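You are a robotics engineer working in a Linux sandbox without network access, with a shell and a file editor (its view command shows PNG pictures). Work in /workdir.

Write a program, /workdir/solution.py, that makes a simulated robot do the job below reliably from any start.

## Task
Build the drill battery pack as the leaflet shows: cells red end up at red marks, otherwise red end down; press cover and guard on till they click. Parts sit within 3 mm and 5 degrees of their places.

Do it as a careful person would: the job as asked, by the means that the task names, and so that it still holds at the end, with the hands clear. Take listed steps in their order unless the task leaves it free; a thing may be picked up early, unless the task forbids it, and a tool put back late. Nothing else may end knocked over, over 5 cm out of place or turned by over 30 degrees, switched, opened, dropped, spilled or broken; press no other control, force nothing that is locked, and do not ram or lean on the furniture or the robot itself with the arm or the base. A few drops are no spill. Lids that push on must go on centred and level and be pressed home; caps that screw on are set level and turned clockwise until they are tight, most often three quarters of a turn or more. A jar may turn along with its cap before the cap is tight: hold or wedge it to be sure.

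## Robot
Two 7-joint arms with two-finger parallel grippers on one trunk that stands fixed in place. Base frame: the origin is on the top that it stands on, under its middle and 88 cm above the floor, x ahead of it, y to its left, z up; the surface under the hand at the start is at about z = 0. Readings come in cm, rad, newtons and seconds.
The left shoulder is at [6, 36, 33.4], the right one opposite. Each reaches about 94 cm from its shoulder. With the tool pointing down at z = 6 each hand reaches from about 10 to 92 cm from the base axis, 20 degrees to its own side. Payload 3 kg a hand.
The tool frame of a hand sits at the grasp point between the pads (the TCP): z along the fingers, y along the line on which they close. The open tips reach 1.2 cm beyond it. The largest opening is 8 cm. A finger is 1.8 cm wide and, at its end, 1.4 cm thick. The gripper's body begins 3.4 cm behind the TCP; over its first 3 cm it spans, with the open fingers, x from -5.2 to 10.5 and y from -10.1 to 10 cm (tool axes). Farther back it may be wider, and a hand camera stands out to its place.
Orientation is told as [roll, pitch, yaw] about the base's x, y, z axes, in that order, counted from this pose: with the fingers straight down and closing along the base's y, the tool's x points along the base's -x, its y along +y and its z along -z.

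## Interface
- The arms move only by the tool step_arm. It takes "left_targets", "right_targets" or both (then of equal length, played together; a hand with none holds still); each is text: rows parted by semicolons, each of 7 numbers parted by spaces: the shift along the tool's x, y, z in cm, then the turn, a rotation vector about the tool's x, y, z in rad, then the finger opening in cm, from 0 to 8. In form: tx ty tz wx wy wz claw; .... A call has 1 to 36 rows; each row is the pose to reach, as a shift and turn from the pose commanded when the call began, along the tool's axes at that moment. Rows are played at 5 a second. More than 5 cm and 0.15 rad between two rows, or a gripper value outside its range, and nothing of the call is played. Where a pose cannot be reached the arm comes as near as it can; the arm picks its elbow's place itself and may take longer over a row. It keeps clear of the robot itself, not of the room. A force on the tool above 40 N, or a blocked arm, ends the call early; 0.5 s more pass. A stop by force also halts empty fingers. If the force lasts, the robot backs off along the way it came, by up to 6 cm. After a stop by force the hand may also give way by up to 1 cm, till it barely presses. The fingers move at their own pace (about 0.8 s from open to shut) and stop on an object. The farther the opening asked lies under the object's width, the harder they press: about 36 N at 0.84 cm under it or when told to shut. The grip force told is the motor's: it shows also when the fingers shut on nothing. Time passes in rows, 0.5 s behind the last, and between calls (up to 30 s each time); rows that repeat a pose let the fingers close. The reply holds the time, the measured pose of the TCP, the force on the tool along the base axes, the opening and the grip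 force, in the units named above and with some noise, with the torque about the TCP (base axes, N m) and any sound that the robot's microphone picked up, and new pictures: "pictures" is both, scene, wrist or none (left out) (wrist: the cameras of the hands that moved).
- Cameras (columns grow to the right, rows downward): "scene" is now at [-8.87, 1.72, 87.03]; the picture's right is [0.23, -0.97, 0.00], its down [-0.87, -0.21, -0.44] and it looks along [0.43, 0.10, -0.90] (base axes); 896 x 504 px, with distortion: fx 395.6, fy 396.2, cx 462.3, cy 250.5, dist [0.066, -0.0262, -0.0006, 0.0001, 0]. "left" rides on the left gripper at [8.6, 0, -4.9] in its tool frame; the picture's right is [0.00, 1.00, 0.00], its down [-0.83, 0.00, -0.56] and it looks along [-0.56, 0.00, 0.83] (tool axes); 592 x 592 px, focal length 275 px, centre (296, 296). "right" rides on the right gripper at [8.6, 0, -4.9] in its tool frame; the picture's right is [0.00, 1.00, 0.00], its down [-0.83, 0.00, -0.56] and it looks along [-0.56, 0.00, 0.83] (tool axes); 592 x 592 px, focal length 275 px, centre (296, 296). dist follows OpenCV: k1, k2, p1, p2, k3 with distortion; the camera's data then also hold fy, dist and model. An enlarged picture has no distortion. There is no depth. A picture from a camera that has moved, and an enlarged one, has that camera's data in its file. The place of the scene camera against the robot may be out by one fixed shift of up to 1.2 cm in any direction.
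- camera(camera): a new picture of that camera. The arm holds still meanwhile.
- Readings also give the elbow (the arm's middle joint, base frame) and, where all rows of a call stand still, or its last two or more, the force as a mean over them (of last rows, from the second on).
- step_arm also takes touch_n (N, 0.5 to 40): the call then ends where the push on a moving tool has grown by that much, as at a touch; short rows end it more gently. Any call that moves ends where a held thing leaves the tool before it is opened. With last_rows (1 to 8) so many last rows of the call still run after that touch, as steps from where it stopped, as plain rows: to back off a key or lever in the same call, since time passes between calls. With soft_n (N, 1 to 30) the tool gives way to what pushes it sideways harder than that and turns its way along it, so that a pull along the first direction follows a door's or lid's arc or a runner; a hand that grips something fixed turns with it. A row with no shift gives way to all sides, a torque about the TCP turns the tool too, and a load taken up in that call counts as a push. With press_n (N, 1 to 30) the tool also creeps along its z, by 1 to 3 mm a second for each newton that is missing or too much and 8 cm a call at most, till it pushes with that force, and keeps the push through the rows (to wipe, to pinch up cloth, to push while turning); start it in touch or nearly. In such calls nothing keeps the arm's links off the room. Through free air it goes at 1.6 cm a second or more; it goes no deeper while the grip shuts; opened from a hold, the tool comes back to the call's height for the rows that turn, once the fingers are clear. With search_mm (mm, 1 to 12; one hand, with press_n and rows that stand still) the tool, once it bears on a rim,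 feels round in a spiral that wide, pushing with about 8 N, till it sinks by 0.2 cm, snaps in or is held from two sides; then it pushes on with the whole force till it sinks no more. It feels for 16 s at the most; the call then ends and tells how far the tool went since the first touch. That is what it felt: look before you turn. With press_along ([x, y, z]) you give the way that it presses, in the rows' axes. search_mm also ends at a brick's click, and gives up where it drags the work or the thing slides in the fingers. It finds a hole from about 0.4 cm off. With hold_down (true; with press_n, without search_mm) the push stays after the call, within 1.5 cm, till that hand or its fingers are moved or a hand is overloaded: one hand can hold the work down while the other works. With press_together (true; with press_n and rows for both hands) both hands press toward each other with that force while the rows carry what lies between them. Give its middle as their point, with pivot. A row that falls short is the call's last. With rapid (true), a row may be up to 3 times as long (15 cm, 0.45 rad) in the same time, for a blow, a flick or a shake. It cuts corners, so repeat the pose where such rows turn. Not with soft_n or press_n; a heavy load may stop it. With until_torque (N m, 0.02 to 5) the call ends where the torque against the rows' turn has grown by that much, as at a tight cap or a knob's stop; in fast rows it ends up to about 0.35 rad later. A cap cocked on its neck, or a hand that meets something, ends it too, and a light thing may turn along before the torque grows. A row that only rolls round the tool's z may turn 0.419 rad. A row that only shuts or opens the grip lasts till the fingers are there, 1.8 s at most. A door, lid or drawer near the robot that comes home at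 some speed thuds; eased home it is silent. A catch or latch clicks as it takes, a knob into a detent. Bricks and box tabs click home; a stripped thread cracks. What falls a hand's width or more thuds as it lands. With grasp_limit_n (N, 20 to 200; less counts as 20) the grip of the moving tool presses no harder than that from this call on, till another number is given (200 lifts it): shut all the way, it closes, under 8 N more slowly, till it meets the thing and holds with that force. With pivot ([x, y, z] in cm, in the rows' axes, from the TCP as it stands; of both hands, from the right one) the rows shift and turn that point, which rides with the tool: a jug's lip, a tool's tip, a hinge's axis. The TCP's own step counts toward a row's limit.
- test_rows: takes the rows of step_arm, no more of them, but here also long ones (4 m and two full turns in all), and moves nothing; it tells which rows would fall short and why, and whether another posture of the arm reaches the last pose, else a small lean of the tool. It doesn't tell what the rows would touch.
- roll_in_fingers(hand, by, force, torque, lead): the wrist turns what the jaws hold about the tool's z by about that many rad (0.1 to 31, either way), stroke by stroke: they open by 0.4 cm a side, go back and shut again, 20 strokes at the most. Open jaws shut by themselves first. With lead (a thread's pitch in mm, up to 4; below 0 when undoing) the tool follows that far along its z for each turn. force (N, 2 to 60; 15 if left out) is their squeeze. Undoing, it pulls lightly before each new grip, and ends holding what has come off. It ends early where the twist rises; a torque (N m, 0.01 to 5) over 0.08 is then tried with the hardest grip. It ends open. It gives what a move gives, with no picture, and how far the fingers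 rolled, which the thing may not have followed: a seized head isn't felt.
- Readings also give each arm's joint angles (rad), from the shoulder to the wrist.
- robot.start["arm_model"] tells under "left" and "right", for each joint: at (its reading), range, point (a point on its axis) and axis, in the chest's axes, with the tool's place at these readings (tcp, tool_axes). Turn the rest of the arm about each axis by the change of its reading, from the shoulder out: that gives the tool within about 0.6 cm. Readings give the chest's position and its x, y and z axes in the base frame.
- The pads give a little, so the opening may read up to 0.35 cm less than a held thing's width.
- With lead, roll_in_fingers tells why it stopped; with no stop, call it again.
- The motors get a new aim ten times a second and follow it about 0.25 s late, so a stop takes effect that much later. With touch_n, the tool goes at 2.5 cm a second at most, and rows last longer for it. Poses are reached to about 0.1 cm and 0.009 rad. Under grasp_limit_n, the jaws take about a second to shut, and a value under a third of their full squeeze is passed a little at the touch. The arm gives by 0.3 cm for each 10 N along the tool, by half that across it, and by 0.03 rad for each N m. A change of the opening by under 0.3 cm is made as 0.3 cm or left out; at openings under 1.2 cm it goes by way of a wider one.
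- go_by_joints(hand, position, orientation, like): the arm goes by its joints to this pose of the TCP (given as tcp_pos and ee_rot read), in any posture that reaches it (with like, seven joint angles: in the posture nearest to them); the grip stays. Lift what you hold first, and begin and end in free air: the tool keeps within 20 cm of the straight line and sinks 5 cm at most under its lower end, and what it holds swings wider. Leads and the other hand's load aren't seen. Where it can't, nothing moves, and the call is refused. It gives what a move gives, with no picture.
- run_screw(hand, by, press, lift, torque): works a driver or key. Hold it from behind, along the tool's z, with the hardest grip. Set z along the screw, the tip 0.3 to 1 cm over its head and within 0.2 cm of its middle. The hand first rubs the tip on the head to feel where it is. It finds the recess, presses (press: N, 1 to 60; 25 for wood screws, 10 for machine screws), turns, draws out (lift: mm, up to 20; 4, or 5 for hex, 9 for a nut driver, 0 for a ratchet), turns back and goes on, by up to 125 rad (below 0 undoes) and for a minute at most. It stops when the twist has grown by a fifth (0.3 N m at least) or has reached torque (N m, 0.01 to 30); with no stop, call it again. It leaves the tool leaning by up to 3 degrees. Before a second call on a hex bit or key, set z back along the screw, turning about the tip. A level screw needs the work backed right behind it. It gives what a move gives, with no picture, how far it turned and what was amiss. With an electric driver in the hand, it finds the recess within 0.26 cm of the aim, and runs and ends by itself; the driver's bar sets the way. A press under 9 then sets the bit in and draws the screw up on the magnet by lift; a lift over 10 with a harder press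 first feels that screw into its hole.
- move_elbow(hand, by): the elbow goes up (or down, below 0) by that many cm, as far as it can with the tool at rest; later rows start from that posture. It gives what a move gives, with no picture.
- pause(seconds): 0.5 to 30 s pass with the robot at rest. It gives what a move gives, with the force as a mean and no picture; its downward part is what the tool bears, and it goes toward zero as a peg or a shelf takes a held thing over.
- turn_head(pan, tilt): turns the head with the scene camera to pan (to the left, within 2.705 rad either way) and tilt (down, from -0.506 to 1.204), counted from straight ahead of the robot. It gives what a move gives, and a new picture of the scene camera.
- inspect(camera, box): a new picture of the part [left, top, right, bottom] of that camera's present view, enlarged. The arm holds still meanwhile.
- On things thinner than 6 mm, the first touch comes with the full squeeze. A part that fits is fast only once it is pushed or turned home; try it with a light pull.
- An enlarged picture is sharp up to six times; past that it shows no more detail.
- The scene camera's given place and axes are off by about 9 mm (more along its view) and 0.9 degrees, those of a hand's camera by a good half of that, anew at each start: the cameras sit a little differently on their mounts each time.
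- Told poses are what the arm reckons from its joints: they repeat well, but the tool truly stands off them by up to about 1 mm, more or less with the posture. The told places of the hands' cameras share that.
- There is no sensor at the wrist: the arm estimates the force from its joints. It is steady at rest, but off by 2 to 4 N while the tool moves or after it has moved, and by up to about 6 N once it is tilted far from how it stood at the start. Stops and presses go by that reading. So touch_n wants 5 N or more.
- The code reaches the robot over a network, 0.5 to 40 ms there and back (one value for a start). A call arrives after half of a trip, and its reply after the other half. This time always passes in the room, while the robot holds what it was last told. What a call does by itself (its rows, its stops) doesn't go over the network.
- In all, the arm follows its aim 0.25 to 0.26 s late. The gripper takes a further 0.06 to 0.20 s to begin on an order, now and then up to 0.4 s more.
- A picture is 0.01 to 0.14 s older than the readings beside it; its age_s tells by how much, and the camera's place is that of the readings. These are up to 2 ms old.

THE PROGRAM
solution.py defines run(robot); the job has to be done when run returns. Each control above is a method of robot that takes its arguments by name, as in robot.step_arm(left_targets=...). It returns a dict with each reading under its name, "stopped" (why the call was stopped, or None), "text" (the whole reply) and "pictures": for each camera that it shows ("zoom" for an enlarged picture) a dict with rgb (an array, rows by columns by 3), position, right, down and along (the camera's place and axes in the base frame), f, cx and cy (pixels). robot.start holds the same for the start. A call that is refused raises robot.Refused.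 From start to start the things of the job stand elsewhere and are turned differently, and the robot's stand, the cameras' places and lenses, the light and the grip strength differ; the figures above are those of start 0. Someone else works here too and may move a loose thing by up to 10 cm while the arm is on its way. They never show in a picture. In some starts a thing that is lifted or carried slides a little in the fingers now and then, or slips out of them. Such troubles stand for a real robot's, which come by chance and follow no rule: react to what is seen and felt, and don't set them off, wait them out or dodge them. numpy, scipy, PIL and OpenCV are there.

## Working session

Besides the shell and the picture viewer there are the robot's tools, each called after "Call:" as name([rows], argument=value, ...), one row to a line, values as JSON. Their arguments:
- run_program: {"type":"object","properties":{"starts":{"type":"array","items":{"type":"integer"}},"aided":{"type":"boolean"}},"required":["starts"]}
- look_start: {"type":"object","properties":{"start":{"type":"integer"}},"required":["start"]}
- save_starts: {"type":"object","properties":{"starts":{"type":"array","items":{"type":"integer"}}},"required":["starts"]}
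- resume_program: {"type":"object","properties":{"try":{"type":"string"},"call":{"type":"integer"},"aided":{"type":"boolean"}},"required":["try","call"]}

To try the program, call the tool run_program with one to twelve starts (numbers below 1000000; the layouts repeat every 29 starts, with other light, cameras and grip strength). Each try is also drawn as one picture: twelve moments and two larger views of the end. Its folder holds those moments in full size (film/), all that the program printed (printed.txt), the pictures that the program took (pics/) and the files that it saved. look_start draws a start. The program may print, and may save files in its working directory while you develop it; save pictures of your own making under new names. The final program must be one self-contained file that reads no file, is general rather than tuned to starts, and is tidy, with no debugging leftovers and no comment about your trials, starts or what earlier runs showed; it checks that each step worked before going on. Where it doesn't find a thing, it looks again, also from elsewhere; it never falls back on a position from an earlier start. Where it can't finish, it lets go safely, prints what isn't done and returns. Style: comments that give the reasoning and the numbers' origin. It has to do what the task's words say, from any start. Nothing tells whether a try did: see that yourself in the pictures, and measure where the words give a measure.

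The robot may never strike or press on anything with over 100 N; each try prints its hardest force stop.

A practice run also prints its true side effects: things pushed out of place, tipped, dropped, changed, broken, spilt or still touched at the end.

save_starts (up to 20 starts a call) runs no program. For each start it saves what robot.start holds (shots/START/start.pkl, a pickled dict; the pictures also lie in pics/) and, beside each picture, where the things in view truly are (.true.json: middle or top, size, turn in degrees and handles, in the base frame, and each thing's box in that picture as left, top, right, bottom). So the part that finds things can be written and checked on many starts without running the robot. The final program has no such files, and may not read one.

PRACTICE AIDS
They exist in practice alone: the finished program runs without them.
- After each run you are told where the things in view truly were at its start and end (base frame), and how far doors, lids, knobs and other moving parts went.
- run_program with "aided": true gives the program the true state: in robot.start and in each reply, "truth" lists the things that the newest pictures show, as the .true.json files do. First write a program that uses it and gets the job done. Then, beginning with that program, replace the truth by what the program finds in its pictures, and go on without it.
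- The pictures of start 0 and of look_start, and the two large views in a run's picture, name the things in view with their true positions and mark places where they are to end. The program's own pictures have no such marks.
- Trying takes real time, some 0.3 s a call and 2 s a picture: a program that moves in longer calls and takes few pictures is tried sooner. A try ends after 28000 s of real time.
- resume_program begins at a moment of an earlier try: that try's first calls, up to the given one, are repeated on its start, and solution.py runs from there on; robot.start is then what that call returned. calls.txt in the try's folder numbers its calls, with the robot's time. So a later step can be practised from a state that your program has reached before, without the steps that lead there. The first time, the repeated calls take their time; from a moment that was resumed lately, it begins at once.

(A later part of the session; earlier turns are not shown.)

View /workdir/runs/043_start306/film.png

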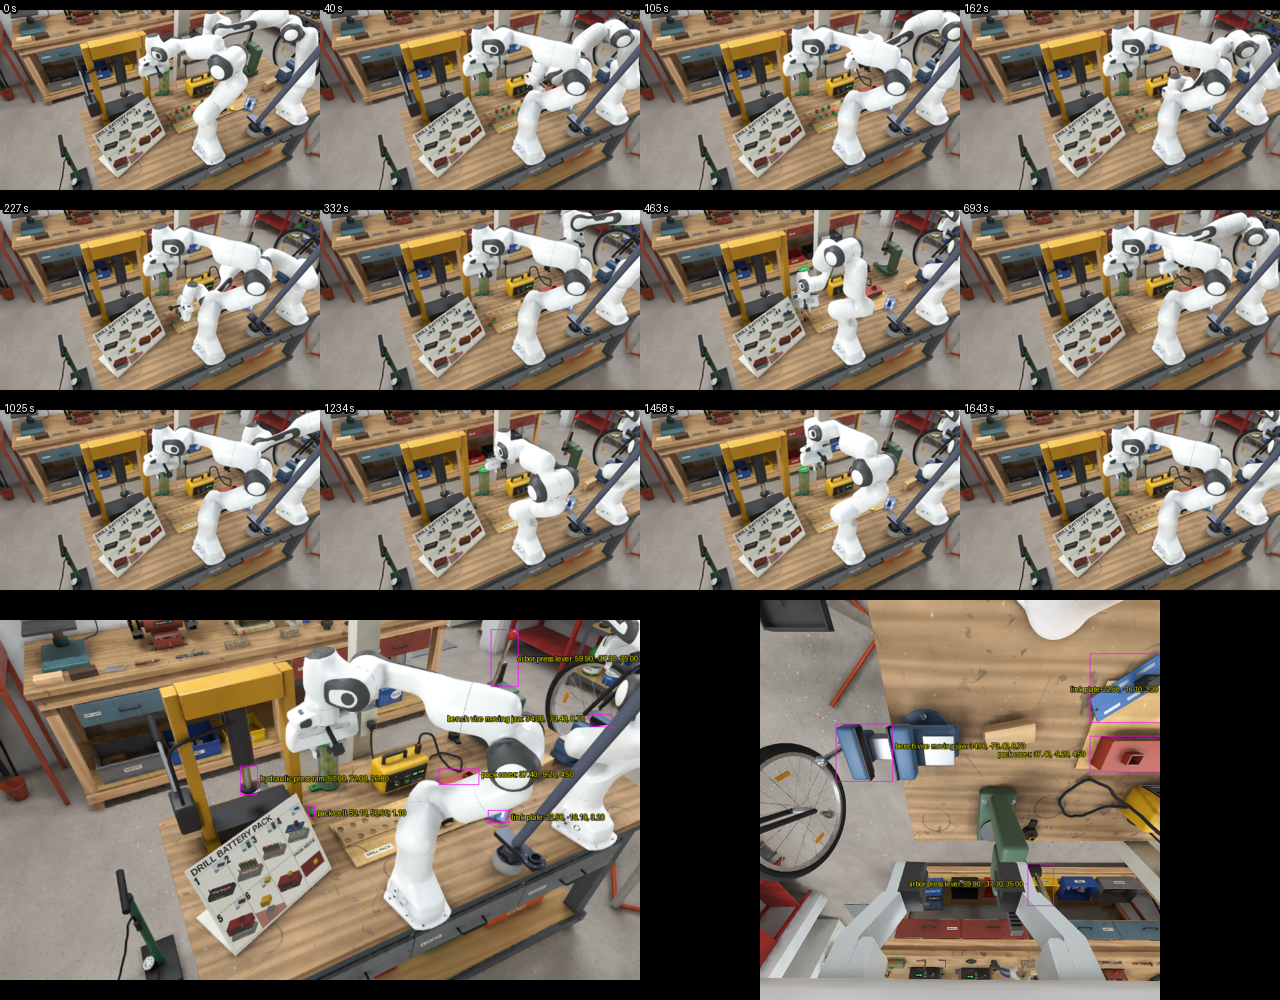

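```bash
cd /workdir && sed -n '472,476p;497,501p;531,534p;563,566p;594,597p;624,630p;655,658p;685,692p' runs/043_start306/log.txt | cut -c1-330; ls runs/043_start306 | tr '\n' ' '; grep -n "cpu" runs/043_*/log.txt | grep END
```

```text
STEP (2, -1) after call 414 cpu 425
  #416 974.1 step l [25.82 10.41 21.99] o2.83 F [-1.4, -1.9, -0.6] q [ 0.  -0.8  1.   2.9  0.8  1.  -1.3]  
  #417 976.8 go_b l [45.96 46.31 35.05] o2.83 F [-4.3, -4.8, 0.0] q [-0.1 -0.4  0.   2.5 -0.7  1.1 -1.3]  
  #418 camera
 TROUBLE no hand can take the cell
  #437 1056.3 go_b r [ 27.93 -55.83  48.02] o3.61 F [0.6, 1.8, 0.4] q [-0.7 -0.8  0.   2.4  0.   1.6 -0.7]  
  #438 1058.3 go_b l [33.99 16.17 38.01] o2.83 F [-1.2, -1.0, 2.0] q [-0.3 -0.9  0.7  2.5  0.5  1.4  0.1]  
  #439 1061.0 go_b l [46.02 46.41 35.03] o2.83 F [-2.7, -4.7, 0.3] q [-0.1 -0.4  0.   2.5 -0.7  1.1 -1.3]  
  #440 camera
 TROUBLE no hand can take the cell
STEP (2, -1) after call 467 cpu 560
  #468 1168.7 go_b l [45.99 46.28 35.02] o2.83 F [-1.8, -3.4, 0.4] q [-0.1 -0.4  0.   2.5 -0.7  1.1 -1.3]  
  #469 camera
 TROUBLE no hand can take the cell
STEP (2, -1) after call 495 cpu 622
  #496 1272.9 go_b l [46.02 46.21 35.12] o2.83 F [-2.4, -3.7, 1.5] q [-0.1 -0.4  0.   2.5 -0.7  1.1 -1.3]  
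  #497 camera
 TROUBLE no hand can take the cell
STEP (2, -1) after call 521 cpu 705
  #522 1381.9 go_b l [46.   46.32 35.1 ] o2.83 F [-2.4, -3.0, 2.0] q [-0.1 -0.4  0.   2.5 -0.7  1.1 -1.3]  
  #523 camera
 TROUBLE no hand can take the cell
 found True [('co', 37.4, -9.1, 1.0), ('pl', 22.5, -16.0, 1.0), ('gu', 23.2, 0.4, 1.0), ('ce', 52.1, 50.7, 0.0)]
STEP (2, -1) after call 547 cpu 786
  #548 1490.6 go_b l [44.29 46.57 46.69] o2.83 F [-1.4, -1.2, 0.7] q [-0.2 -0.1  0.   1.9 -0.1  2.  -0.2]  stopped (left hand): the force on the tool passed its limit at 68 N (the readings are from after the stop); the commanded pose is now the measured one
 TROUBLE the left hand did not get where it was sent
  #549 1492.5 go_b l [28.01 55.8  47.95] o2.83 F [-0.8, -0.6, -0.3] q [-0.7 -0.8  0.   2.4  0.   1.6 -0.7]  
  #550 1494.6 go_b r [ 33.96 -16.19  37.98] o3.61 F [1.7, 0.3, -0.6] q [-0.3 -0.9  0.7  2.5  0.5  1.4  0.1]  
  #551 1497.4 go_b r [33.81 13.08 29.98] o3.61 F [2.1, 0.7, -2.0] q [ 1.   0.3 -0.1  1.8  0.5  1.5  0.8]  
STEP (2, -1) after call 572 cpu 825
  #573 1566.8 go_b l [44.33 46.5  47.48] o2.83 F [-0.4, -3.3, -0.7] q [-0.2 -0.1  0.   1.8 -0.1  2.  -0.2]  stopped (left hand): the force on the tool passed its limit at 40 N (the readings are from after the stop); the commanded pose is now the measured one
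 TROUBLE the left hand did not get where it was sent
  #574 1568.8 go_b l [27.96 55.81 47.98] o2.83 F [0.5, -1.8, 3.1] q [-0.7 -0.8  0.   2.4 -0.   1.6 -0.7]  
STEP (2, -1) after call 597 cpu 863
  #598 1641.3 go_b l [44.34 46.39 48.2 ] o2.83 F [-3.2, -2.3, -0.2] q [-0.2 -0.1  0.   1.8 -0.1  2.  -0.2]  stopped (left hand): the force on the tool passed its limit at 42 N (the readings are from after the stop); the commanded pose is now the measured one
 TROUBLE the left hand did not get where it was sent
  #599 1643.2 go_b l [27.92 55.8  47.99] o2.83 F [1.5, -3.8, 0.2] q [-0.7 -0.8  0.   2.4  0.   1.6 -0.7]  
END cpu 880
calls.txt film film.png log.txt pics printed.txt solution.py state040.pkl state064.pkl views040.pkl views064.pkl views117.pkl views179.pkl views244.pkl views333.pkl views377.pkl views387.pkl views435.pkl views457.pkl views467.pkl views485.pkl views495.pkl views511.pkl views521.pkl views537.pkl views547.pkl views562.pkl views572.pkl views587.pkl views597.pkl runs/043_start293/log.txt:450:END cpu 133
runs/043_start304/log.txt:403:END cpu 198
runs/043_start305/log.txt:509:END cpu 192
runs/043_start306/log.txt:689:END cpu 880
runs/043_start307/log.txt:616:END cpu 321
runs/043_start308/log.txt:501:END cpu 195
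runs/043_start309/log.txt:393:END cpu 199
runs/043_start310/log.txt:539:END cpu 282
runs/043_start311/log.txt:575:END cpu 172
runs/043_start312/log.txt:654:END cpu 483
runs/043_start313/log.txt:471:END cpu 313
runs/043_start314/log.txt:449:END cpu 178
```

```bash
cd /workdir && sed -n '440,474p' runs/043_start306/log.txt | cut -c1-150| sed 's/F \[[^]]*\]//' | grep -v "^  #.*\(step\|inspect\)" ; cat tmp/hm_all.py; cat tmp/vw.py; cat t_why2.py
```

```text
 found True [('co', 37.4, -9.1, 1.0), ('pl', 22.5, -16.0, 1.0), ('gu', 23.2, 0.4, 1.0), ('ce', 52.1, 50.6, 0.0), ('ce', 39.4, 4.0, 0.0)]
STEP (1, -1) after call 387 cpu 416
 route 16.1 cell [39.4  4.   2. ] [-0.88 -0.47  0.  ] r c2.5 tilt0.08 yaw28 gap 0.6 -> l c5.2 tilt0.00 yaw-90
  #388 911.6 go_b l [28.01 55.78 48.01] o3.66  q [-0.7 -0.8  0.   2.4  0.   1.6 -0.7]  
  #389 913.5 go_b r [ 34.   -16.21  37.97] o8.00  q [-0.3 -0.9  0.7  2.5  0.5  1.4  0.1]  
  #390 916.1 go_b r [38.73  3.71 15.93] o8.00  q [ 0.8  0.2  0.1  2.3 -0.1  0.7  0.5]  
  #392 camera
  refit 0.98 [ 0.007 -0.058  0.007] [ 0.     0.009 -0.   ]
  #398 926.0 go_b r [37.43 -0.72 30.58] o2.12  q [ 0.8 -0.3  0.2  2.6 -1.1  0.6  0.2]  
  #399 930.0 go_b l [37.92  8.78 29.96] o3.66  q [ 1.2 -0.4 -1.   2.8  1.6  1.1 -0.3]  
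  held 0.91 (2) [ 0.047  0.029 -0.061] [ 0.    -0.012 -0.002]
  #407 939.8 go_b r [ 33.93 -16.24  38.  ] o3.61  q [ 0.9 -1.  -0.1  3.  -0.9  0.8 -0.2]  
  #408 943.3 go_b r [ 27.96 -55.85  47.98] o3.61  q [-0.7 -0.8  0.   2.4 -0.   1.6 -0.7]  
  #409 948.3 go_b l [25.75 10.42 15.97] o2.14  q [-0.1 -0.7  1.2  2.9  1.   0.8 -1.3]  
  held 0.97 (2) [0.019 0.048 0.025] [-0.006  0.001  0.   ]
  lowered 0.01 [-0.059 -0.02  -0.011 -0.006 -0.     0.001]
STEP (2, -1) after call 414 cpu 425
  #417 976.8 go_b l [45.96 46.31 35.05] o2.83  q [-0.1 -0.4  0.   2.5 -0.7  1.1 -1.3]  
import sys; sys.path.insert(0,'/workdir')
from t_why import *
ims=[]
for f in sys.argv[1:]:
    sc=scene_of(f); H=sc.others
    im=cv2.applyColorMap(np.uint8(np.clip(H/35,0,1)*255),cv2.COLORMAP_JET).copy(); im[H==0]=255
    for p in sc.parts+[Part('case',sc.case)]:
        for q in apply(p.frame,skin(p.kind,.3)):
            u=(q[:2]-CORNER)/sc.GRAIN; cv2.circle(im,(int(u[1]),int(u[0])),1,(0,0,0),-1)
    for x in range(10,75,10): cv2.line(im,(0,int((x-4)/.15)),(999,int((x-4)/.15)),(128,128,128),1)
    for y in range(-40,71,10): cv2.line(im,(int((y+46)/.15),0),(int((y+46)/.15),999),(128,128,128),1)
    ims.append(im[::-1,::-1])
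if len(ims)%2: ims.append(ims[-1]*0)
cv2.imwrite('tmp/a.png',np.vstack([np.hstack(ims[i:i+2]) for i in range(0,len(ims),2)]))
import sys; sys.path.insert(0,'/workdir')
from t_why import *
vs=[unpk(t) for t in pickle.load(open(sys.argv[1],'rb'))]
ims=[]
for v in vs:
    im=v.raw.copy()
    for x in (0,4,10):
        P=np.array([(x,y,0) for y in np.arange(-50,50,1.)]); u=v.project(P)
        for a,ok in zip(u,v.shows(u)):
            if ok: cv2.circle(im,tuple(int(t) for t in a),1,(0,255,255) if x==4 else (255,0,255),-1)
    ims.append(cv2.resize(im,(440,440))[:,:,::-1])
while len(ims)%4: ims.append(ims[0]*0)
cv2.imwrite('tmp/a.png',np.vstack([np.hstack(ims[i:i+4]) for i in range(0,len(ims),4)]))
# t_why2.py K x y : best options for the part near x,y, with the room of each piece of the hand
from t_plan import *
N=np.cumsum([0]+[len(block((-1.9, 1.9), (-10.1, 10.1), (-3.4, -3.4), 0.8))])
def pieces():
    P=HAND_POINTS; cam=(P[:,0]>3.3)&(P[:,2]>-10); box=(P[:,0]<-1.95)&(abs(P[:,1])<1.7)&(P[:,2]>-8.1)&(P[:,0]!=-2.4)&(P[:,0]!=-3.2); fl=P[:,2]<-10.1
    return dict(cam=P[cam],box=P[box],flange=P[fl],body=P[~cam&~box&~fl])
def why(sc,part,arms,top=14):
    ch=Chart(sc); rows=[]; PC=pieces()
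    for h in holds(part):
        fr,ex=alike(part,h); tools=np.array(fr)@inverse(h.frame)
        f=ch.room(apply_all(tools,finger_points(h.opening)),0); R={n:ch.room(apply_all(tools,p)) for n,p in PC.items()}
        for k in range(len(tools)):
            r=[int(R[n][k]) for n in PC]
            rows.append((h.cost+ex[k]+min(FINGER_COSTS[f[k]],20)+min(HAND_COSTS[min(r)],20)+10*sum(x==0 for x in r),h,tools[k],f[k],r,ex[k]))
    rows.sort(key=lambda r:r[0]); n=0
    for c,h,t,f,r,ex in rows[:400]:
        out=[]
        for a in arms:
            j=a.posture(t); out.append('%s crowd %.1f strain %s link %s'%(a.side[0],a.crowding(t[None])[0],None if j is None else round(float(a.strain(j[None])[0]),1),None if j is None else ch.room(a.link_points(j[None]))[0]))
        if t[2,2]>0: continue
        print('%.1f hold %.1f+%.1f gap %.1f'%(c,h.cost,ex,h.gap),t[:3,3].round(1),'z',t[:3,2].round(2),'x',t[:3,0].round(1),'fing',f,dict(zip(PC,r)),' | '.join(out)); n+=1
        if n>=top: break
if __name__=='__main__':
    k=sys.argv[1]; sc=scene_of(f'tmp/st/start{k}/state.pkl' if k.isdigit() else k); x,y=map(float,sys.argv[2:4]); arms=arms_for(int(k if k.isdigit() else k.split('start')[1].split('/')[0]))
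    part=min(sc.parts,key=lambda p:length(p.frame[:2,3]-(x,y)))
    if len(sys.argv)>4: sc.parts=[part]
    why(sc,part,arms)
```

```bash
cd /workdir && grep -n "TROUBLE\|route\|found\|SHOVE\|ASIDE\|leant\|blocked\|Traceback" runs/043_start312/log.txt | sed "s/('co'[^)]*), ('pl'[^)]*), ('gu'[^)]*),\?//" | cut -c1-200 | tail -42; ls runs/043_start312 | tr '\n' ' '
```

```text
377: TROUBLE the left hand has no clear way
382:  go_by_joints REFUSED it found no way there; nothing moved left [38.3  2.7 40.7] [ 0.   -0.   -1.27] [ 0.8 -0.3  0.   2.2  0.   1.2 -0.5]
383: TROUBLE the left hand has no clear way
388:  go_by_joints REFUSED it found no way there; nothing moved left [38.3  2.7 40.7] [ 0.   -0.   -1.86] [ 0.8 -0.3  0.   2.2  0.   1.2 -1.1]
389: TROUBLE the left hand has no clear way
394:  go_by_joints REFUSED it found no way there; nothing moved left [38.3  2.7 40.7] [ 0.    0.   -2.45] [ 0.8 -0.3  0.   2.2  0.   1.2 -1.7]
395: TROUBLE the left hand has no clear way
400:  go_by_joints REFUSED it found no way there; nothing moved left [38.3  2.7 40.7] [ 0.    0.   -3.05] [ 0.8 -0.3  0.   2.2  0.   1.2 -2.3]
401: TROUBLE the left hand has no clear way
402:  go_by_joints REFUSED it found no way there; nothing moved left [39.   1.8 40. ] [ 0.   -0.32 -2.07] [ 0.8 -0.3 -0.1  2.3  0.3  1.1 -1.5]
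407:  go_by_joints REFUSED it found no way there; nothing moved left [38.3  2.7 40.7] [0.   0.   2.64] [ 0.8 -0.3  0.   2.2  0.   1.2 -2.8]
408: TROUBLE the left hand has no clear way
409: TROUBLE the hands cannot meet
410: ASIDE
415:  go_by_joints REFUSED it found no way there; nothing moved left [38.3  2.7 40.7] [-0.    0.    2.16] [ 0.8 -0.3  0.   2.2  0.   1.2 -3.3]
416: TROUBLE the left hand has no clear way
417: ASIDE
420:  go_by_joints REFUSED it found no way there; nothing moved left [38.3  2.7 40.7] [-0.    0.    1.94] [ 0.8 -0.3  0.   2.2  0.   1.2 -3.5]
421: TROUBLE the left hand has no clear way
422: ASIDE
430: route 9.7 cell [46.8 35.1  1.1] [ 0. -1.  0.] l c5.6 tilt0.00 yaw90 gap 1.4 -> r c1.6 tilt0.00 yaw90
459: TROUBLE no hand can take the cell
475: found True [ ('ce', 14.5, 34.7, -0.78)]
477: TROUBLE no hand can take the cell
492: found False []
503: found False []
505: TROUBLE there is no cell to be seen
522: found False []
533: found False []
535: TROUBLE there is no cell to be seen
552: found False []
563: found False []
565: TROUBLE there is no cell to be seen
581: found True [ ('ce', 26.5, 17.2, -0.38)]
592: found False []
594: TROUBLE there is no cell to be seen
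610: found False []
621: found False []
623: TROUBLE there is no cell to be seen
639: found False []
650: found False []
652: TROUBLE there is no cell to be seen
calls.txt film film.png log.txt pics printed.txt solution.py state039.pkl views039.pkl views157.pkl views167.pkl views188.pkl views198.pkl views253.pkl views263.pkl views409.pkl views423.pkl views433.pkl views449.pkl views459.pkl views475.pkl views485.pkl views499.pkl views509.pkl views523.pkl views533.pkl views547.pkl views557.pkl 
```

```bash
cd /workdir && n=$(grep -n "STEP cover" runs/043_start305/log.txt | head -1 | cut -d: -f1); sed -n "$n,\$p" runs/043_start305/log.txt | sed -n '10,42p' | sed 's/q \[[^]]*\]//' | cut -c1-300; grep "INJ\|NO PRESS\|press_home" runs/043_*/log.txt | cut -c10-
```

```text
  #339 632.5 step r [ 36.3  -13.94   7.37] o2.98 F [0.1, 0.2, 0.2]   
  #341 634.4 step r [ 36.27 -13.94  21.98] o2.98 F [-0.8, -0.2, -1.3]   
  #342 636.3 go_b r [27.86 10.42 22.  ] o2.98 F [-0.9, 0.7, -0.9]   
  #343 637.2 step r [27.94 10.4  19.66] o2.98 F [0.2, 0.7, -0.3]   
  #344 inspect
  held 0.88 (2) [-0.034 -0.011 -0.046] [-0.004  0.001  0.001]
  #345 643.3 step r [27.88 10.37  8.73] o2.98 F [-2.0, 0.3, 0.8]  {'touch_n': 8} stopped in row 26 (right hand): the force on the tool changed by as much as was asked; the commanded pose now lies on the row's line, as far along as the tool got
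  lowered 0.15 [-0.022 -0.01  -0.15  -0.    -0.002 -0.005]
 NO PRESS
  #346 644.4 step r [27.88 10.37  8.72] o3.58 F [-1.9, 0.0, 0.8]   
  #347 645.8 step r [27.87 10.3  15.97] o3.58 F [-1.0, 0.5, -0.2]   
  #348 camera
  confirm 0.81 (1) [0.044 0.036 0.101]
  #349 646.9 go_b r [27.84 14.   15.93] o3.58 F [0.3, -0.7, 0.4]   
  #350 648.3 step r [27.86 14.02 16.02] o0.00 F [0.2, -0.8, -0.1]   
  #351 649.2 step r [27.94 13.99 11.32] o0.00 F [-1.0, 0.5, 2.8]   
  #352 651.1 step r [27.91 14.03  9.93] o0.00 F [0.1, 0.3, 0.3]  {'touch_n': 8} heard: snap | stopped in row 7 (right hand): the force on the tool changed by as much as was asked; the commanded pose now lies on the row's line, as far along as the tool got
  lowered 1.55 [-0.039 -0.012 -1.55   0.     0.    -0.003]
  #353 652.2 step r [27.9  13.93 14.39] o0.00 F [-1.2, -0.1, 2.4]   
 TROUBLE the cover does not click
STEP guard after call 353 cpu 176
 route 3.8 guard [36.7 -8.2  6.6] [-0.16 -0.53  0.83] l c0.8 tilt0.58 yaw-109 gap 1.4 -> l c0.0 tilt0.00 yaw0
  #355 654.8 step r [27.9  13.93 16.06] o0.00 F [0.4, -0.3, -0.7]   
  #356 657.1 go_b r [ 34.03 -16.23  37.97] o0.00 F [-0.3, -0.5, -0.4]   
  #357 660.4 go_b r [ 27.96 -55.79  48.06] o0.00 F [0.3, 0.2, -0.2]   
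  #358 662.5 go_b l [34.01 16.13 37.98] o2.76 F [-0.5, 1.8, -0.2]   
  #359 665.5 go_b l [36.45 -9.03 15.94] o2.76 F [-0.9, -2.0, 1.6]   
  #360 666.5 step l [36.41 -8.97 13.79] o4.75 F [-1.3, -3.3, 1.3]   
  #361 camera
  refit 0.00 [0. 0. 0.] [0. 0. 0.]
 TROUBLE the guard is not where it was
  #363 667.9 step l [36.44 -9.02 16.  ] o4.75 F [-0.3, -0.4, 0.0]   
  #364 670.2 go_b l [33.94 16.23 37.98] o4.75 F [-0.6, -3.2, -0.1]   
start293/log.txt: INJ -1 ['guard']
start293/log.txt:  press_home True
start293/log.txt: NO PRESS
start293/log.txt:  press_home True
start304/log.txt: INJ -1 ['guard']
start304/log.txt:  press_home True
start304/log.txt: NO PRESS
start304/log.txt:  press_home True
start305/log.txt: INJ 8 ['cover', 'guard']
start305/log.txt: NO PRESS
start305/log.txt: NO PRESS
start305/log.txt:  press_home True
start306/log.txt: INJ -1 []
start307/log.txt: INJ 9 []
start307/log.txt:  press_home True
start308/log.txt: INJ -1 ['cover']
start308/log.txt: NO PRESS
start308/log.txt:  press_home True
start308/log.txt:  press_home True
start309/log.txt: INJ -1 ['guard']
start309/log.txt:  press_home True
start309/log.txt: NO PRESS
start309/log.txt:  press_home True
start310/log.txt: INJ -1 ['guard']
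start311/log.txt: INJ 3 []
start311/log.txt:  press_home True
start311/log.txt:  press_home True
start312/log.txt: INJ 3 ['cover', 'guard']
start313/log.txt: INJ -1 ['cover', 'guard']
start313/log.txt: NO PRESS
start313/log.txt:  press_home True
start313/log.txt: NO PRESS
start313/log.txt:  press_home True
start314/log.txt: INJ 4 []
start314/log.txt:  press_home True
start314/log.txt:  press_home True
```

```bash
cd /workdir && grep -n "TROUBLE\|route\|found\|SHOVE\|ASIDE\|DROP\|refit" runs/043_start310/log.txt | sed "s/('co'[^)]*), ('pl'[^)]*),\?//" | cut -c1-170 | tail -36;  n=$(grep -n "did not get hold" runs/043_start310/log.txt | head -1 | cut -d: -f1); sed -n "$((n-8)),$((n+1))p" runs/043_start310/log.txt | cut -c1-200
```

```text
274:  refit 0.73 [-0.002  0.043 -0.001] [ 0. -0.  0.]
278: TROUBLE the left hand did not get hold of the cell
296: found True [ ('gu', 44.8, 22.1, -1.0), ('ce', 46.1, 24.8, -0.0)]
298: route 10.4 cell [46.1 24.8  1.1] [ 1.   -0.09 -0.  ] r c1.0 tilt0.32 yaw-5 gap 8 -> l c2.7 tilt0.00 yaw-90
302:  refit 0.71 [ 0.044  0.049 -0.   ] [ 0.     0.008 -0.   ]
306: TROUBLE the right hand did not get hold of the cell
322: found True [ ('gu', 44.9, 22.3, -1.0), ('ce', 46.1, 25.0, -0.0)]
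333: found True [ ('gu', 44.9, 22.3, -1.0), ('ce', 46.1, 25.0, 0.0)]
335: route 17.2 cell [46.1 25.   1.1] [ 1.   -0.09  0.  ] l c9.5 tilt0.25 yaw-5 gap 8 -> r c1.2 tilt0.00 yaw90
339:  refit 0.76 [0.031 0.029 0.002] [-0.     0.006 -0.   ]
343: TROUBLE the left hand did not get hold of the cell
361: found True [ ('gu', 44.9, 22.5, -1.0), ('ce', 46.2, 25.2, -0.0)]
372: found True [ ('gu', 45.0, 22.5, -1.0), ('ce', 46.2, 25.2, 0.0)]
374: route 16.9 cell [46.2 25.2  1.1] [ 1.   -0.09  0.  ] r c7.5 tilt0.32 yaw-5 gap 8 -> l c2.7 tilt0.00 yaw-90
380:  refit 0.74 [0.046 0.023 0.004] [ 0.     0.002 -0.   ]
384: TROUBLE the right hand did not get hold of the cell
400: found True [ ('gu', 44.9, 22.7, -1.0), ('ce', 46.2, 25.4, -0.0)]
411: found True [ ('gu', 45.0, 22.7, -1.0), ('ce', 46.2, 25.4, -0.0)]
413: route 23.8 cell [46.2 25.4  1.1] [ 1.   -0.09 -0.  ] l c16.0 tilt0.25 yaw-5 gap 8 -> r c1.2 tilt0.00 yaw90
417:  refit 0.74 [0.089 0.033 0.006] [-0.     0.008  0.   ]
421: TROUBLE the left hand did not get hold of the cell
438: found True [ ('gu', 45.0, 22.9, -1.0), ('ce', 46.2, 25.6, 0.0)]
449: found True [ ('gu', 45.0, 22.9, -1.0), ('ce', 46.2, 25.7, 0.0)]
451: route 23.9 cell [46.2 25.7  1.1] [ 1.   -0.09  0.  ] r c14.4 tilt0.32 yaw-5 gap 8 -> l c2.7 tilt0.00 yaw-90
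457:  refit 0.74 [0.032 0.032 0.   ] [0.001 0.01  0.   ]
461: TROUBLE the right hand did not get hold of the cell
476: found True [ ('gu', 45.0, 23.1, -1.0), ('ce', 46.2, 25.8, -0.0)]
487: found True [ ('gu', 45.0, 23.1, -1.0), ('ce', 46.2, 25.9, -0.0)]
489: route 19.8 cell [46.2 25.9  1.1] [ 1.   -0.09 -0.  ] r c7.4 tilt0.08 yaw-10 gap 8 -> l c2.7 tilt0.00 yaw-90
496:  refit 0.65 [0.058 0.043 0.008] [-0.     0.019 -0.   ]
500: TROUBLE the right hand did not get hold of the cell
515: found True [ ('gu', 45.2, 23.4, -1.0), ('ce', 46.4, 26.1, 0.0)]
526: found True [ ('gu', 45.2, 23.4, -1.0), ('ce', 46.4, 26.1, 0.0)]
528: route 18.1 cell [46.4 26.1  1.1] [ 0.99 -0.16  0.  ] l c7.8 tilt0.08 yaw-19 gap 8 -> r c1.2 tilt0.00 yaw90
532:  refit 0.69 [ 0.043  0.035 -0.004] [0.001 0.017 0.   ]
536: TROUBLE the left hand did not get hold of the cell
  #237 413.0 go_b r [ 27.95 -55.81  47.99] o2.75 F [-0.2, -0.8, 0.2] q [-0.7 -0.8  0.   2.4  0.   1.6 -0.7]  
  #238 416.1 go_b l [44.57 23.26 15.95] o3.63 F [-0.2, 2.2, 0.4] q [ 0.7 -0.1 -0.5  2.8 -0.5  0.2  0.6]  
  #239 417.4 step l [44.56 23.21  7.61] o7.96 F [-0.9, 0.3, 0.7] q [ 0.7  0.2 -0.5  2.8 -0.5 -0.1  0.7]  
  #240 camera
  refit 0.73 [-0.002  0.043 -0.001] [ 0. -0.  0.]
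  #242 421.1 step l [44.54 23.29  1.63] o7.96 F [-1.1, 0.4, 1.4] q [ 0.7  0.5 -0.4  2.7 -0.5 -0.3  0.7] {'touch_n': 8} 
  #243 426.8 step l [44.53 23.28  1.63] o5.50 F [-1.0, 0.5, 1.4] q [ 0.7  0.5 -0.4  2.7 -0.5 -0.3  0.7]  
  #244 428.1 step l [44.53 23.28  1.63] o8.01 F [-1.1, 0.4, 1.3] q [ 0.7  0.5 -0.4  2.7 -0.5 -0.3  0.7]  
 TROUBLE the left hand did not get hold of the cell
  #246 429.9 step l [44.54 23.34 16.  ] o8.01 F [-1.8, 0.9, 1.3] q [ 0.7 -0.1 -0.5  2.8 -0.5  0.2  0.6]  
```

```bash
cd /workdir && grep -n "TROUBLE\|route\|found\|SHOVE\|ASIDE" runs/043_start312/log.txt | sed "s/('co'[^)]*), ('pl'[^)]*), ('gu'[^)]*),\?//" | cut -c1-200 | sed -n '8,28p'; n=$(grep -n "no clear way" runs/043_start312/log.txt | head -1 | cut -d: -f1); sed -n "$((n-50)),$((n+14))p" runs/043_start312/log.txt | sed 's/F \[[^]]*\]//' | sed 's/go_by_joints REFUSED it found no way there; nothing moved/REF/' | uniq | cut -c1-170
```

```text
124:  go_by_joints REFUSED it found no way there; nothing moved right [29.9  7.8 16. ] [0.   0.25 1.57] [ 1.1  0.2  0.   2.2 -0.1  0.9 -0.4]
126:  go_by_joints REFUSED it found no way there; nothing moved right [29.9  7.8 22. ] [0.   0.25 1.57] [ 0.9  0.1  0.2  2.2 -0.2  1.1 -0.4]
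137: route 0.7 cell [32.3 29.2  3.1] [-0.  0.  1.] r c0.1 tilt0.00 yaw85 gap 1.4 -> r c0.6 tilt0.00 yaw-180
154: route 5.0 cell [38.5 39.6  3.1] [0. 0. 1.] l c0.6 tilt0.25 yaw50 gap 1.4 -> r c1.6 tilt0.00 yaw90
164: TROUBLE the cell slipped out of the left hand
182: found False [('ce', 29.9, 10.4, -1.0),  ('ce', 32.3, 34.5, 1.0), ('ce', 38.2, 53.1, 0.0), ('ce', 36.0, 49.4, 1.0)]
193: found False [('ce', 29.9, 10.4, -1.0),  ('ce', 32.3, 34.4, 1.0), ('ce', 38.3, 53.0, 0.0), ('ce', 36.1, 49.3, 1.0)]
195: route 3.2 cell [29.9 10.4  3.5] [-0. -0. -1.] r c0.2 tilt0.00 yaw75 gap 1.4 -> r c0.0 tilt0.00 yaw0
202: TROUBLE the cell is not where it was
218: found False [('ce', 29.9, 10.4, -1.0),  ('ce', 32.3, 34.5, 1.0), ('ce', 38.2, 53.1, 0.0), ('ce', 36.0, 49.4, 1.0)]
229: found False [('ce', 29.9, 10.4, -1.0),  ('ce', 38.3, 53.0, 0.0), ('ce', 32.3, 34.4, 1.0), ('ce', 36.1, 49.3, 1.0)]
231: route 4.6 cell [29.9 10.4  3.5] [-0. -0. -1.] l c1.6 tilt0.00 yaw-105 gap 1.4 -> l c0.0 tilt0.00 yaw0
238: ASIDE
246: route 0.5 cell [32.3 34.4  3.1] [ 0. -0.  1.] r c0.3 tilt0.00 yaw50 gap 1.4 -> r c0.3 tilt0.00 yaw90
266: route 3.0 cell [46.8 35.1  2.2] [ 0. -0. -1.] r c0.6 tilt0.25 yaw-135 gap 1.4 -> r c2.1 tilt0.25 yaw90
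276: TROUBLE the cell slipped out of the right hand
291: found False [ ('ce', 32.9, 30.2, 0.0), ('ce', 38.2, 53.2, 0.0), ('ce', 36.0, 49.4, 1.0)]
302: found True [ ('ce', 32.9, 30.2, 0.0), ('ce', 14.3, 35.1, -0.03), ('ce', 38.3, 53.0, 0.0), ('ce', 36.1, 49.3, 1.0)]
304: route 5.9 cell [32.9 30.2  2.6] [ 0.99 -0.15  0.  ] l c1.5 tilt0.40 yaw172 gap 1.4 -> r c1.6 tilt0.00 yaw90
333: route 7.9 cell [36.1 49.3  2.2] [0. 0. 1.] l c4.2 tilt0.25 yaw-91 gap 1.4 -> l c3.5 tilt0.25 yaw-90
352: route 15.1 cell [38.3 53.   1.1] [ 0.08 -1.    0.  ] l c5.6 tilt0.32 yaw85 gap 8 -> r c1.6 tilt0.00 yaw90
  #274 562.2 go_b r [33.98 -7.39 36.  ] o0.00  q [ 1.  -0.7 -0.4  2.9  1.2  0.6 -1.8]  
  #275 562.9 step l [34.02  1.57 31.77] o2.12  q [ 1.  -0.5 -0.2  2.7  1.3  0.5 -1.9]  
  #276 563.9 step r [33.95 -5.63 35.03] o3.60  q [ 1.  -0.7 -0.4  2.8  1.3  0.6 -1.9]  
  #277 inspect
  held 1.00 (2) [-0.012 -0.037 -0.008] [-0.002  0.01  -0.005]
  #278 566.7 step r [34.   -1.23 32.62] o3.60  q [ 1.2 -0.5 -0.4  2.7  1.5  0.5 -2.1] {'touch_n': 8} 
  #279 567.9 step r [33.98 -1.24 32.62] o2.15  q [ 1.2 -0.5 -0.4  2.7  1.5  0.5 -2.1]  
  #280 569.0 step l [34.04  1.56 31.77] o3.60  q [ 1.  -0.5 -0.2  2.7  1.3  0.5 -1.9]  
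  #281 570.3 step l [33.97  7.14 36.07] o3.60  q [ 0.8 -0.7 -0.2  2.8  1.   0.7 -1.7]  
  #282 573.7 go_b l [27.92 55.85 48.04] o3.60  q [-0.7 -0.8  0.   2.4  0.   1.6 -0.7]  
  #283 576.9 go_b r [25.72 15.66 15.98] o2.15  q [ 1.2  0.3 -0.   2.2  0.   0.7 -0.4]  
  #284 578.0 step r [25.75 15.7  10.91] o2.15  q [ 1.2  0.4 -0.   2.2  0.   0.6 -0.4]  
  #285 inspect
  held 0.96 (2) [-0.032 -0.028 -0.042] [ 0.004  0.    -0.   ]
  #286 581.9 step r [25.69 15.69  4.81] o2.15  q [ 1.2  0.5 -0.   2.2  0.   0.4 -0.4] {'touch_n': 8} stopped in row 15 (right hand): the force on the tool changed by as m
  lowered -0.03 [-0.058  0.013  0.034  0.004 -0.002 -0.003]
  #287 583.1 step r [25.69 15.69  4.8 ] o2.75  q [ 1.2  0.5 -0.   2.2  0.   0.4 -0.4]  
  #288 584.8 step r [25.73 15.67 15.96] o2.75  q [ 1.2  0.3  0.   2.2  0.   0.7 -0.4]  
STEP (0, -1) after call 288 cpu 166
 route 7.9 cell [36.1 49.3  2.2] [0. 0. 1.] l c4.2 tilt0.25 yaw-91 gap 1.4 -> l c3.5 tilt0.25 yaw-90
  #289 588.5 go_b r [ 33.97 -16.27  38.  ] o2.75  q [ 0.9 -0.7 -0.2  2.6 -0.2  1.3 -0.8]  
  #290 591.9 go_b r [ 27.97 -55.77  48.01] o2.75  q [-0.7 -0.8  0.   2.4  0.   1.6 -0.7]  
  #291 594.2 go_b l [36.12 49.3  40.05] o3.60  q [ 0.2 -0.9 -0.4  2.6 -0.5  1.4 -1.5]  
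  #292 597.1 step l [36.09 49.27  9.73] o3.60  q [ 0.1 -0.1 -0.6  2.9 -1.   0.3 -1.1]  
  #293 camera
  refit 0.69 [-0.05   0.044  0.008] [-0.    -0.001  0.004]
  #295 601.0 step l [36.07 49.33  3.71] o3.60  q [ 0.2  0.3 -0.7  2.8 -1.4  0.  -0.7] {'touch_n': 8} 
  #296 602.2 step l [36.07 49.32  3.69] o2.15  q [ 0.2  0.3 -0.7  2.8 -1.3  0.  -0.7]  
  #298 604.1 step l [36.   49.34 16.  ] o2.15  q [ 0.1 -0.4 -0.6  2.9 -0.9  0.6 -1.3]  
  #299 606.4 go_b l [25.64 12.99 16.  ] o2.15  q [ 1.1 -0.3 -0.2  2.9 -0.3  0.8 -0.4]  
  #300 607.5 step l [25.79 13.04 11.02] o2.15  q [ 1.1 -0.1 -0.2  2.9 -0.3  0.6 -0.4]  
  #301 inspect
  held 0.88 (2) [-0.011 -0.009 -0.015] [-0.005 -0.004 -0.001]
  #302 611.5 step l [25.8  13.02  4.98] o2.15  q [ 1.1  0.1 -0.2  2.9 -0.4  0.4 -0.3] {'touch_n': 8} stopped in row 15 (left hand): the force on the tool changed by as mu
  lowered -0.02 [ 0.01  -0.001  0.024 -0.    -0.001  0.   ]
  #303 613.0 step l [25.8  13.02  4.98] o2.75  q [ 1.1  0.1 -0.2  2.9 -0.4  0.4 -0.3]  
  #304 614.8 step l [25.81 13.   16.04] o2.75  q [ 1.1 -0.3 -0.2  2.9 -0.3  0.8 -0.4]  
STEP (1, -1) after call 304 cpu 169
 route 15.1 cell [38.3 53.   1.1] [ 0.08 -1.    0.  ] l c5.6 tilt0.32 yaw85 gap 8 -> r c1.6 tilt0.00 yaw90
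  #306 625.7 step l [25.77 13.02 29.99] o2.75  q [ 1.1 -0.6 -0.1  2.7 -0.2  1.3 -0.5]  
  #307 630.7 go_b l [39.59 50.94 29.95] o2.75  q [ 1.8  1.1 -2.1  2.7  0.8  1.1  0.5]  
  #308 633.0 step l [39.56 50.87  7.67] o8.00  q [ 1.3  0.8 -1.2  2.7  1.4  0.4  0.3]  
  #309 camera
  refit 0.98 [-0.008 -0.073  0.038] [-0.    -0.011 -0.   ]
  #311 636.7 step l [39.56 50.84  1.76] o8.00  q [ 1.1  0.9 -0.9  2.6  1.7  0.4  0.2] {'touch_n': 8} 
  #312 638.2 step l [39.55 50.84  1.76] o2.09  q [ 1.1  0.9 -0.9  2.6  1.7  0.4  0.2]  
  #314 643.2 step l [39.59 50.8  40.04] o2.09  q [ 1.7  1.1 -2.3  2.5  0.6  1.3  0.6]  
  #316 647.9 step l [33.94 16.18 38.03] o2.09  q [ 2.5  1.2 -2.2  2.4  0.6  1.6  1.4]  
  #317 650.7 go_b l [52.58  4.73 39.7 ] o2.09  q [ 2.6  0.  -2.   1.9  0.   1.2  1.4]  
  REF left [38.3  2.7 40.7] [-0.   -0.    0.63] [ 0.8 -0.3  0.   2.2  0.   1.2  1.4]
 TROUBLE the left hand has no clear way
  #319 654.6 step l [33.95 16.23 37.98] o2.09  q [ 2.6  1.2 -2.3  2.5  0.8  1.6  0.7]  
  #320 657.3 go_b l [56.33 11.28 39.76] o2.09  q [ 2.6  0.  -2.1  1.9  0.   1.2  0.7]  
  REF left [38.3  2.7 40.7] [-0.   -0.   -0.08] [ 0.8 -0.3  0.   2.2  0.   1.2  0.7]
 TROUBLE the left hand has no clear way
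  REF left [34.4  2.  40. ] [-0.81 -0.22 -1.34] [ 0.3 -0.1  0.3  2.1  0.7  1.7 -1. ]
  #322 661.4 step l [34.03 16.18 37.97] o2.09  q [ 2.6  1.2 -2.3  2.5  0.8  1.6  0.1]  
  #323 664.1 go_b l [56.21 10.94 39.75] o2.09  q [ 2.6 -0.  -2.1  1.9 -0.   1.2  0.1]  
  REF left [38.3  2.7 40.7] [-0.   -0.   -0.67] [ 0.8 -0.3  0.   2.2  0.   1.2  0.1]
 TROUBLE the left hand has no clear way
  #324 666.6 go_b l [36.02 10.97 30.01] o2.09  q [ 2.6  1.  -2.1  2.6  0.8  1.3 -0.3]  
```

```bash
cd /workdir && ls && cp -r src bak/src_run043 && wc -l src/*.py && cat build.sh && cat tmp/patch1.py | head -30
```

```text
ba0.py
bak
build.sh
geo0.py
geo1.py
geo2.py
ik0.py
lib0.py
mont.py
pic.py
pics
runs
shots
solution.py
src
start0
sv.py
t_blk.py
t_cal.py
t_cal2.py
t_carve.py
t_dial.py
t_dial2.py
t_dial3.py
t_dry.py
t_find.py
t_find2.py
t_hard.py
t_held.py
t_ik.py
t_mask.py
t_mask2.py
t_mc.py
t_meet.py
t_mem.py
t_mid.py
t_plan.py
t_reach.py
t_scene.py
t_self.py
t_self2.py
t_spots.py
t_stage.py
t_sv.py
t_var.py
t_way.py
t_why.py
t_why2.py
tmp
tr.sh
truth.py
   132 src/a_base.py
   348 src/b_view.py
   326 src/c_scene.py
   264 src/d_arm.py
    21 src/dev_common.py
    48 src/dev_drop.py
    95 src/dev_hooks.py
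    22 src/dev_inject.py
    43 src/dev_inject2.py
    33 src/dev_survey.py
     5 src/dev_sv2.py
    44 src/dev_x1.py
    24 src/dev_x10.py
    25 src/dev_x11.py
    11 src/dev_x12.py
    68 src/dev_x2.py
    31 src/dev_x3.py
    26 src/dev_x4.py
    19 src/dev_x5.py
    24 src/dev_x6.py
    23 src/dev_x7.py
    30 src/dev_x8.py
    39 src/dev_x9.py
   300 src/e_plan.py
   680 src/f_job.py
  2681 total
#!/bin/bash
# build.sh [dev files...] ; no argument = final
cd /workdir; cat src/[a-f]_*.py "$@" > solution.py; python -c "import ast;ast.parse(open('solution.py').read())"; wc -l solution.py
def sub(name, *pairs):
    p = 'src/' + name; s = open(p).read()
    for old, new in zip(pairs[::2], pairs[1::2]):
        assert s.count(old) == 1, (name, s.count(old), old)
        s = s.replace(old, new)
    open(p, 'w').write(s)

sub('a_base.py',
"""0, PLATE_THICK, 'blue'), (TOWER_X, TOWER_HALF""", """0, PLATE_THICK, 'blue'),
              (TOWER_X, TOWER_HALF""",
"""0, COVER_TOP, 'red'), (TOWER_X, CHIMNEY_HALF""", """0, COVER_TOP, 'red'),
              (TOWER_X, CHIMNEY_HALF""")

sub('b_view.py',
"""        mode = cv2.INTER_NEAREST if image.dtype == np.uint8 else cv2.INTER_LINEAR
        return cv2.warpPerspective(image, lens @ inverse(self.frame)[:3] @ grid, shape[::-1], flags=cv2.WARP_INVERSE_MAP + mode)
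""", """        flags = cv2.WARP_INVERSE_MAP + (cv2.INTER_NEAREST if image.dtype == np.uint8 else cv2.INTER_LINEAR)
        return cv2.warpPerspective(image, lens @ inverse(self.frame)[:3] @ grid, shape[::-1], flags=flags)
""",
"""            mask = np.float32(sum(self.region(apply(self.tool, part)) for part in finger_blocks(self.opening) + [body]) == 0)
            self.cache['open'] = cv2.erode(mask, np.ones((5, 5)), borderValue=0)
""", """            covered = sum(self.region(apply(self.tool, part)) for part in finger_blocks(self.opening) + [body])
            self.cache['open'] = cv2.erode(np.float32(covered == 0), np.ones((5, 5)), borderValue=0)
""",
"""            pieces.append((np.c_[np.tile(spot, (len(heights), 1)), heights], np.tile((0, 0, way), (len(heights), 1)), colour))
""", """            line = np.c_[np.tile(spot, (len(heights), 1)), heights]
            pieces.append((line, np.tile((0, 0, way), (len(line), 1)), colour))
""",
"""(5 if coloured else 15)     # without a colour to tell them, edges must stand out from the grain""",
"""(5 if coloured else 15)     # with no colour to go by, edges must outdo the grain""",
```

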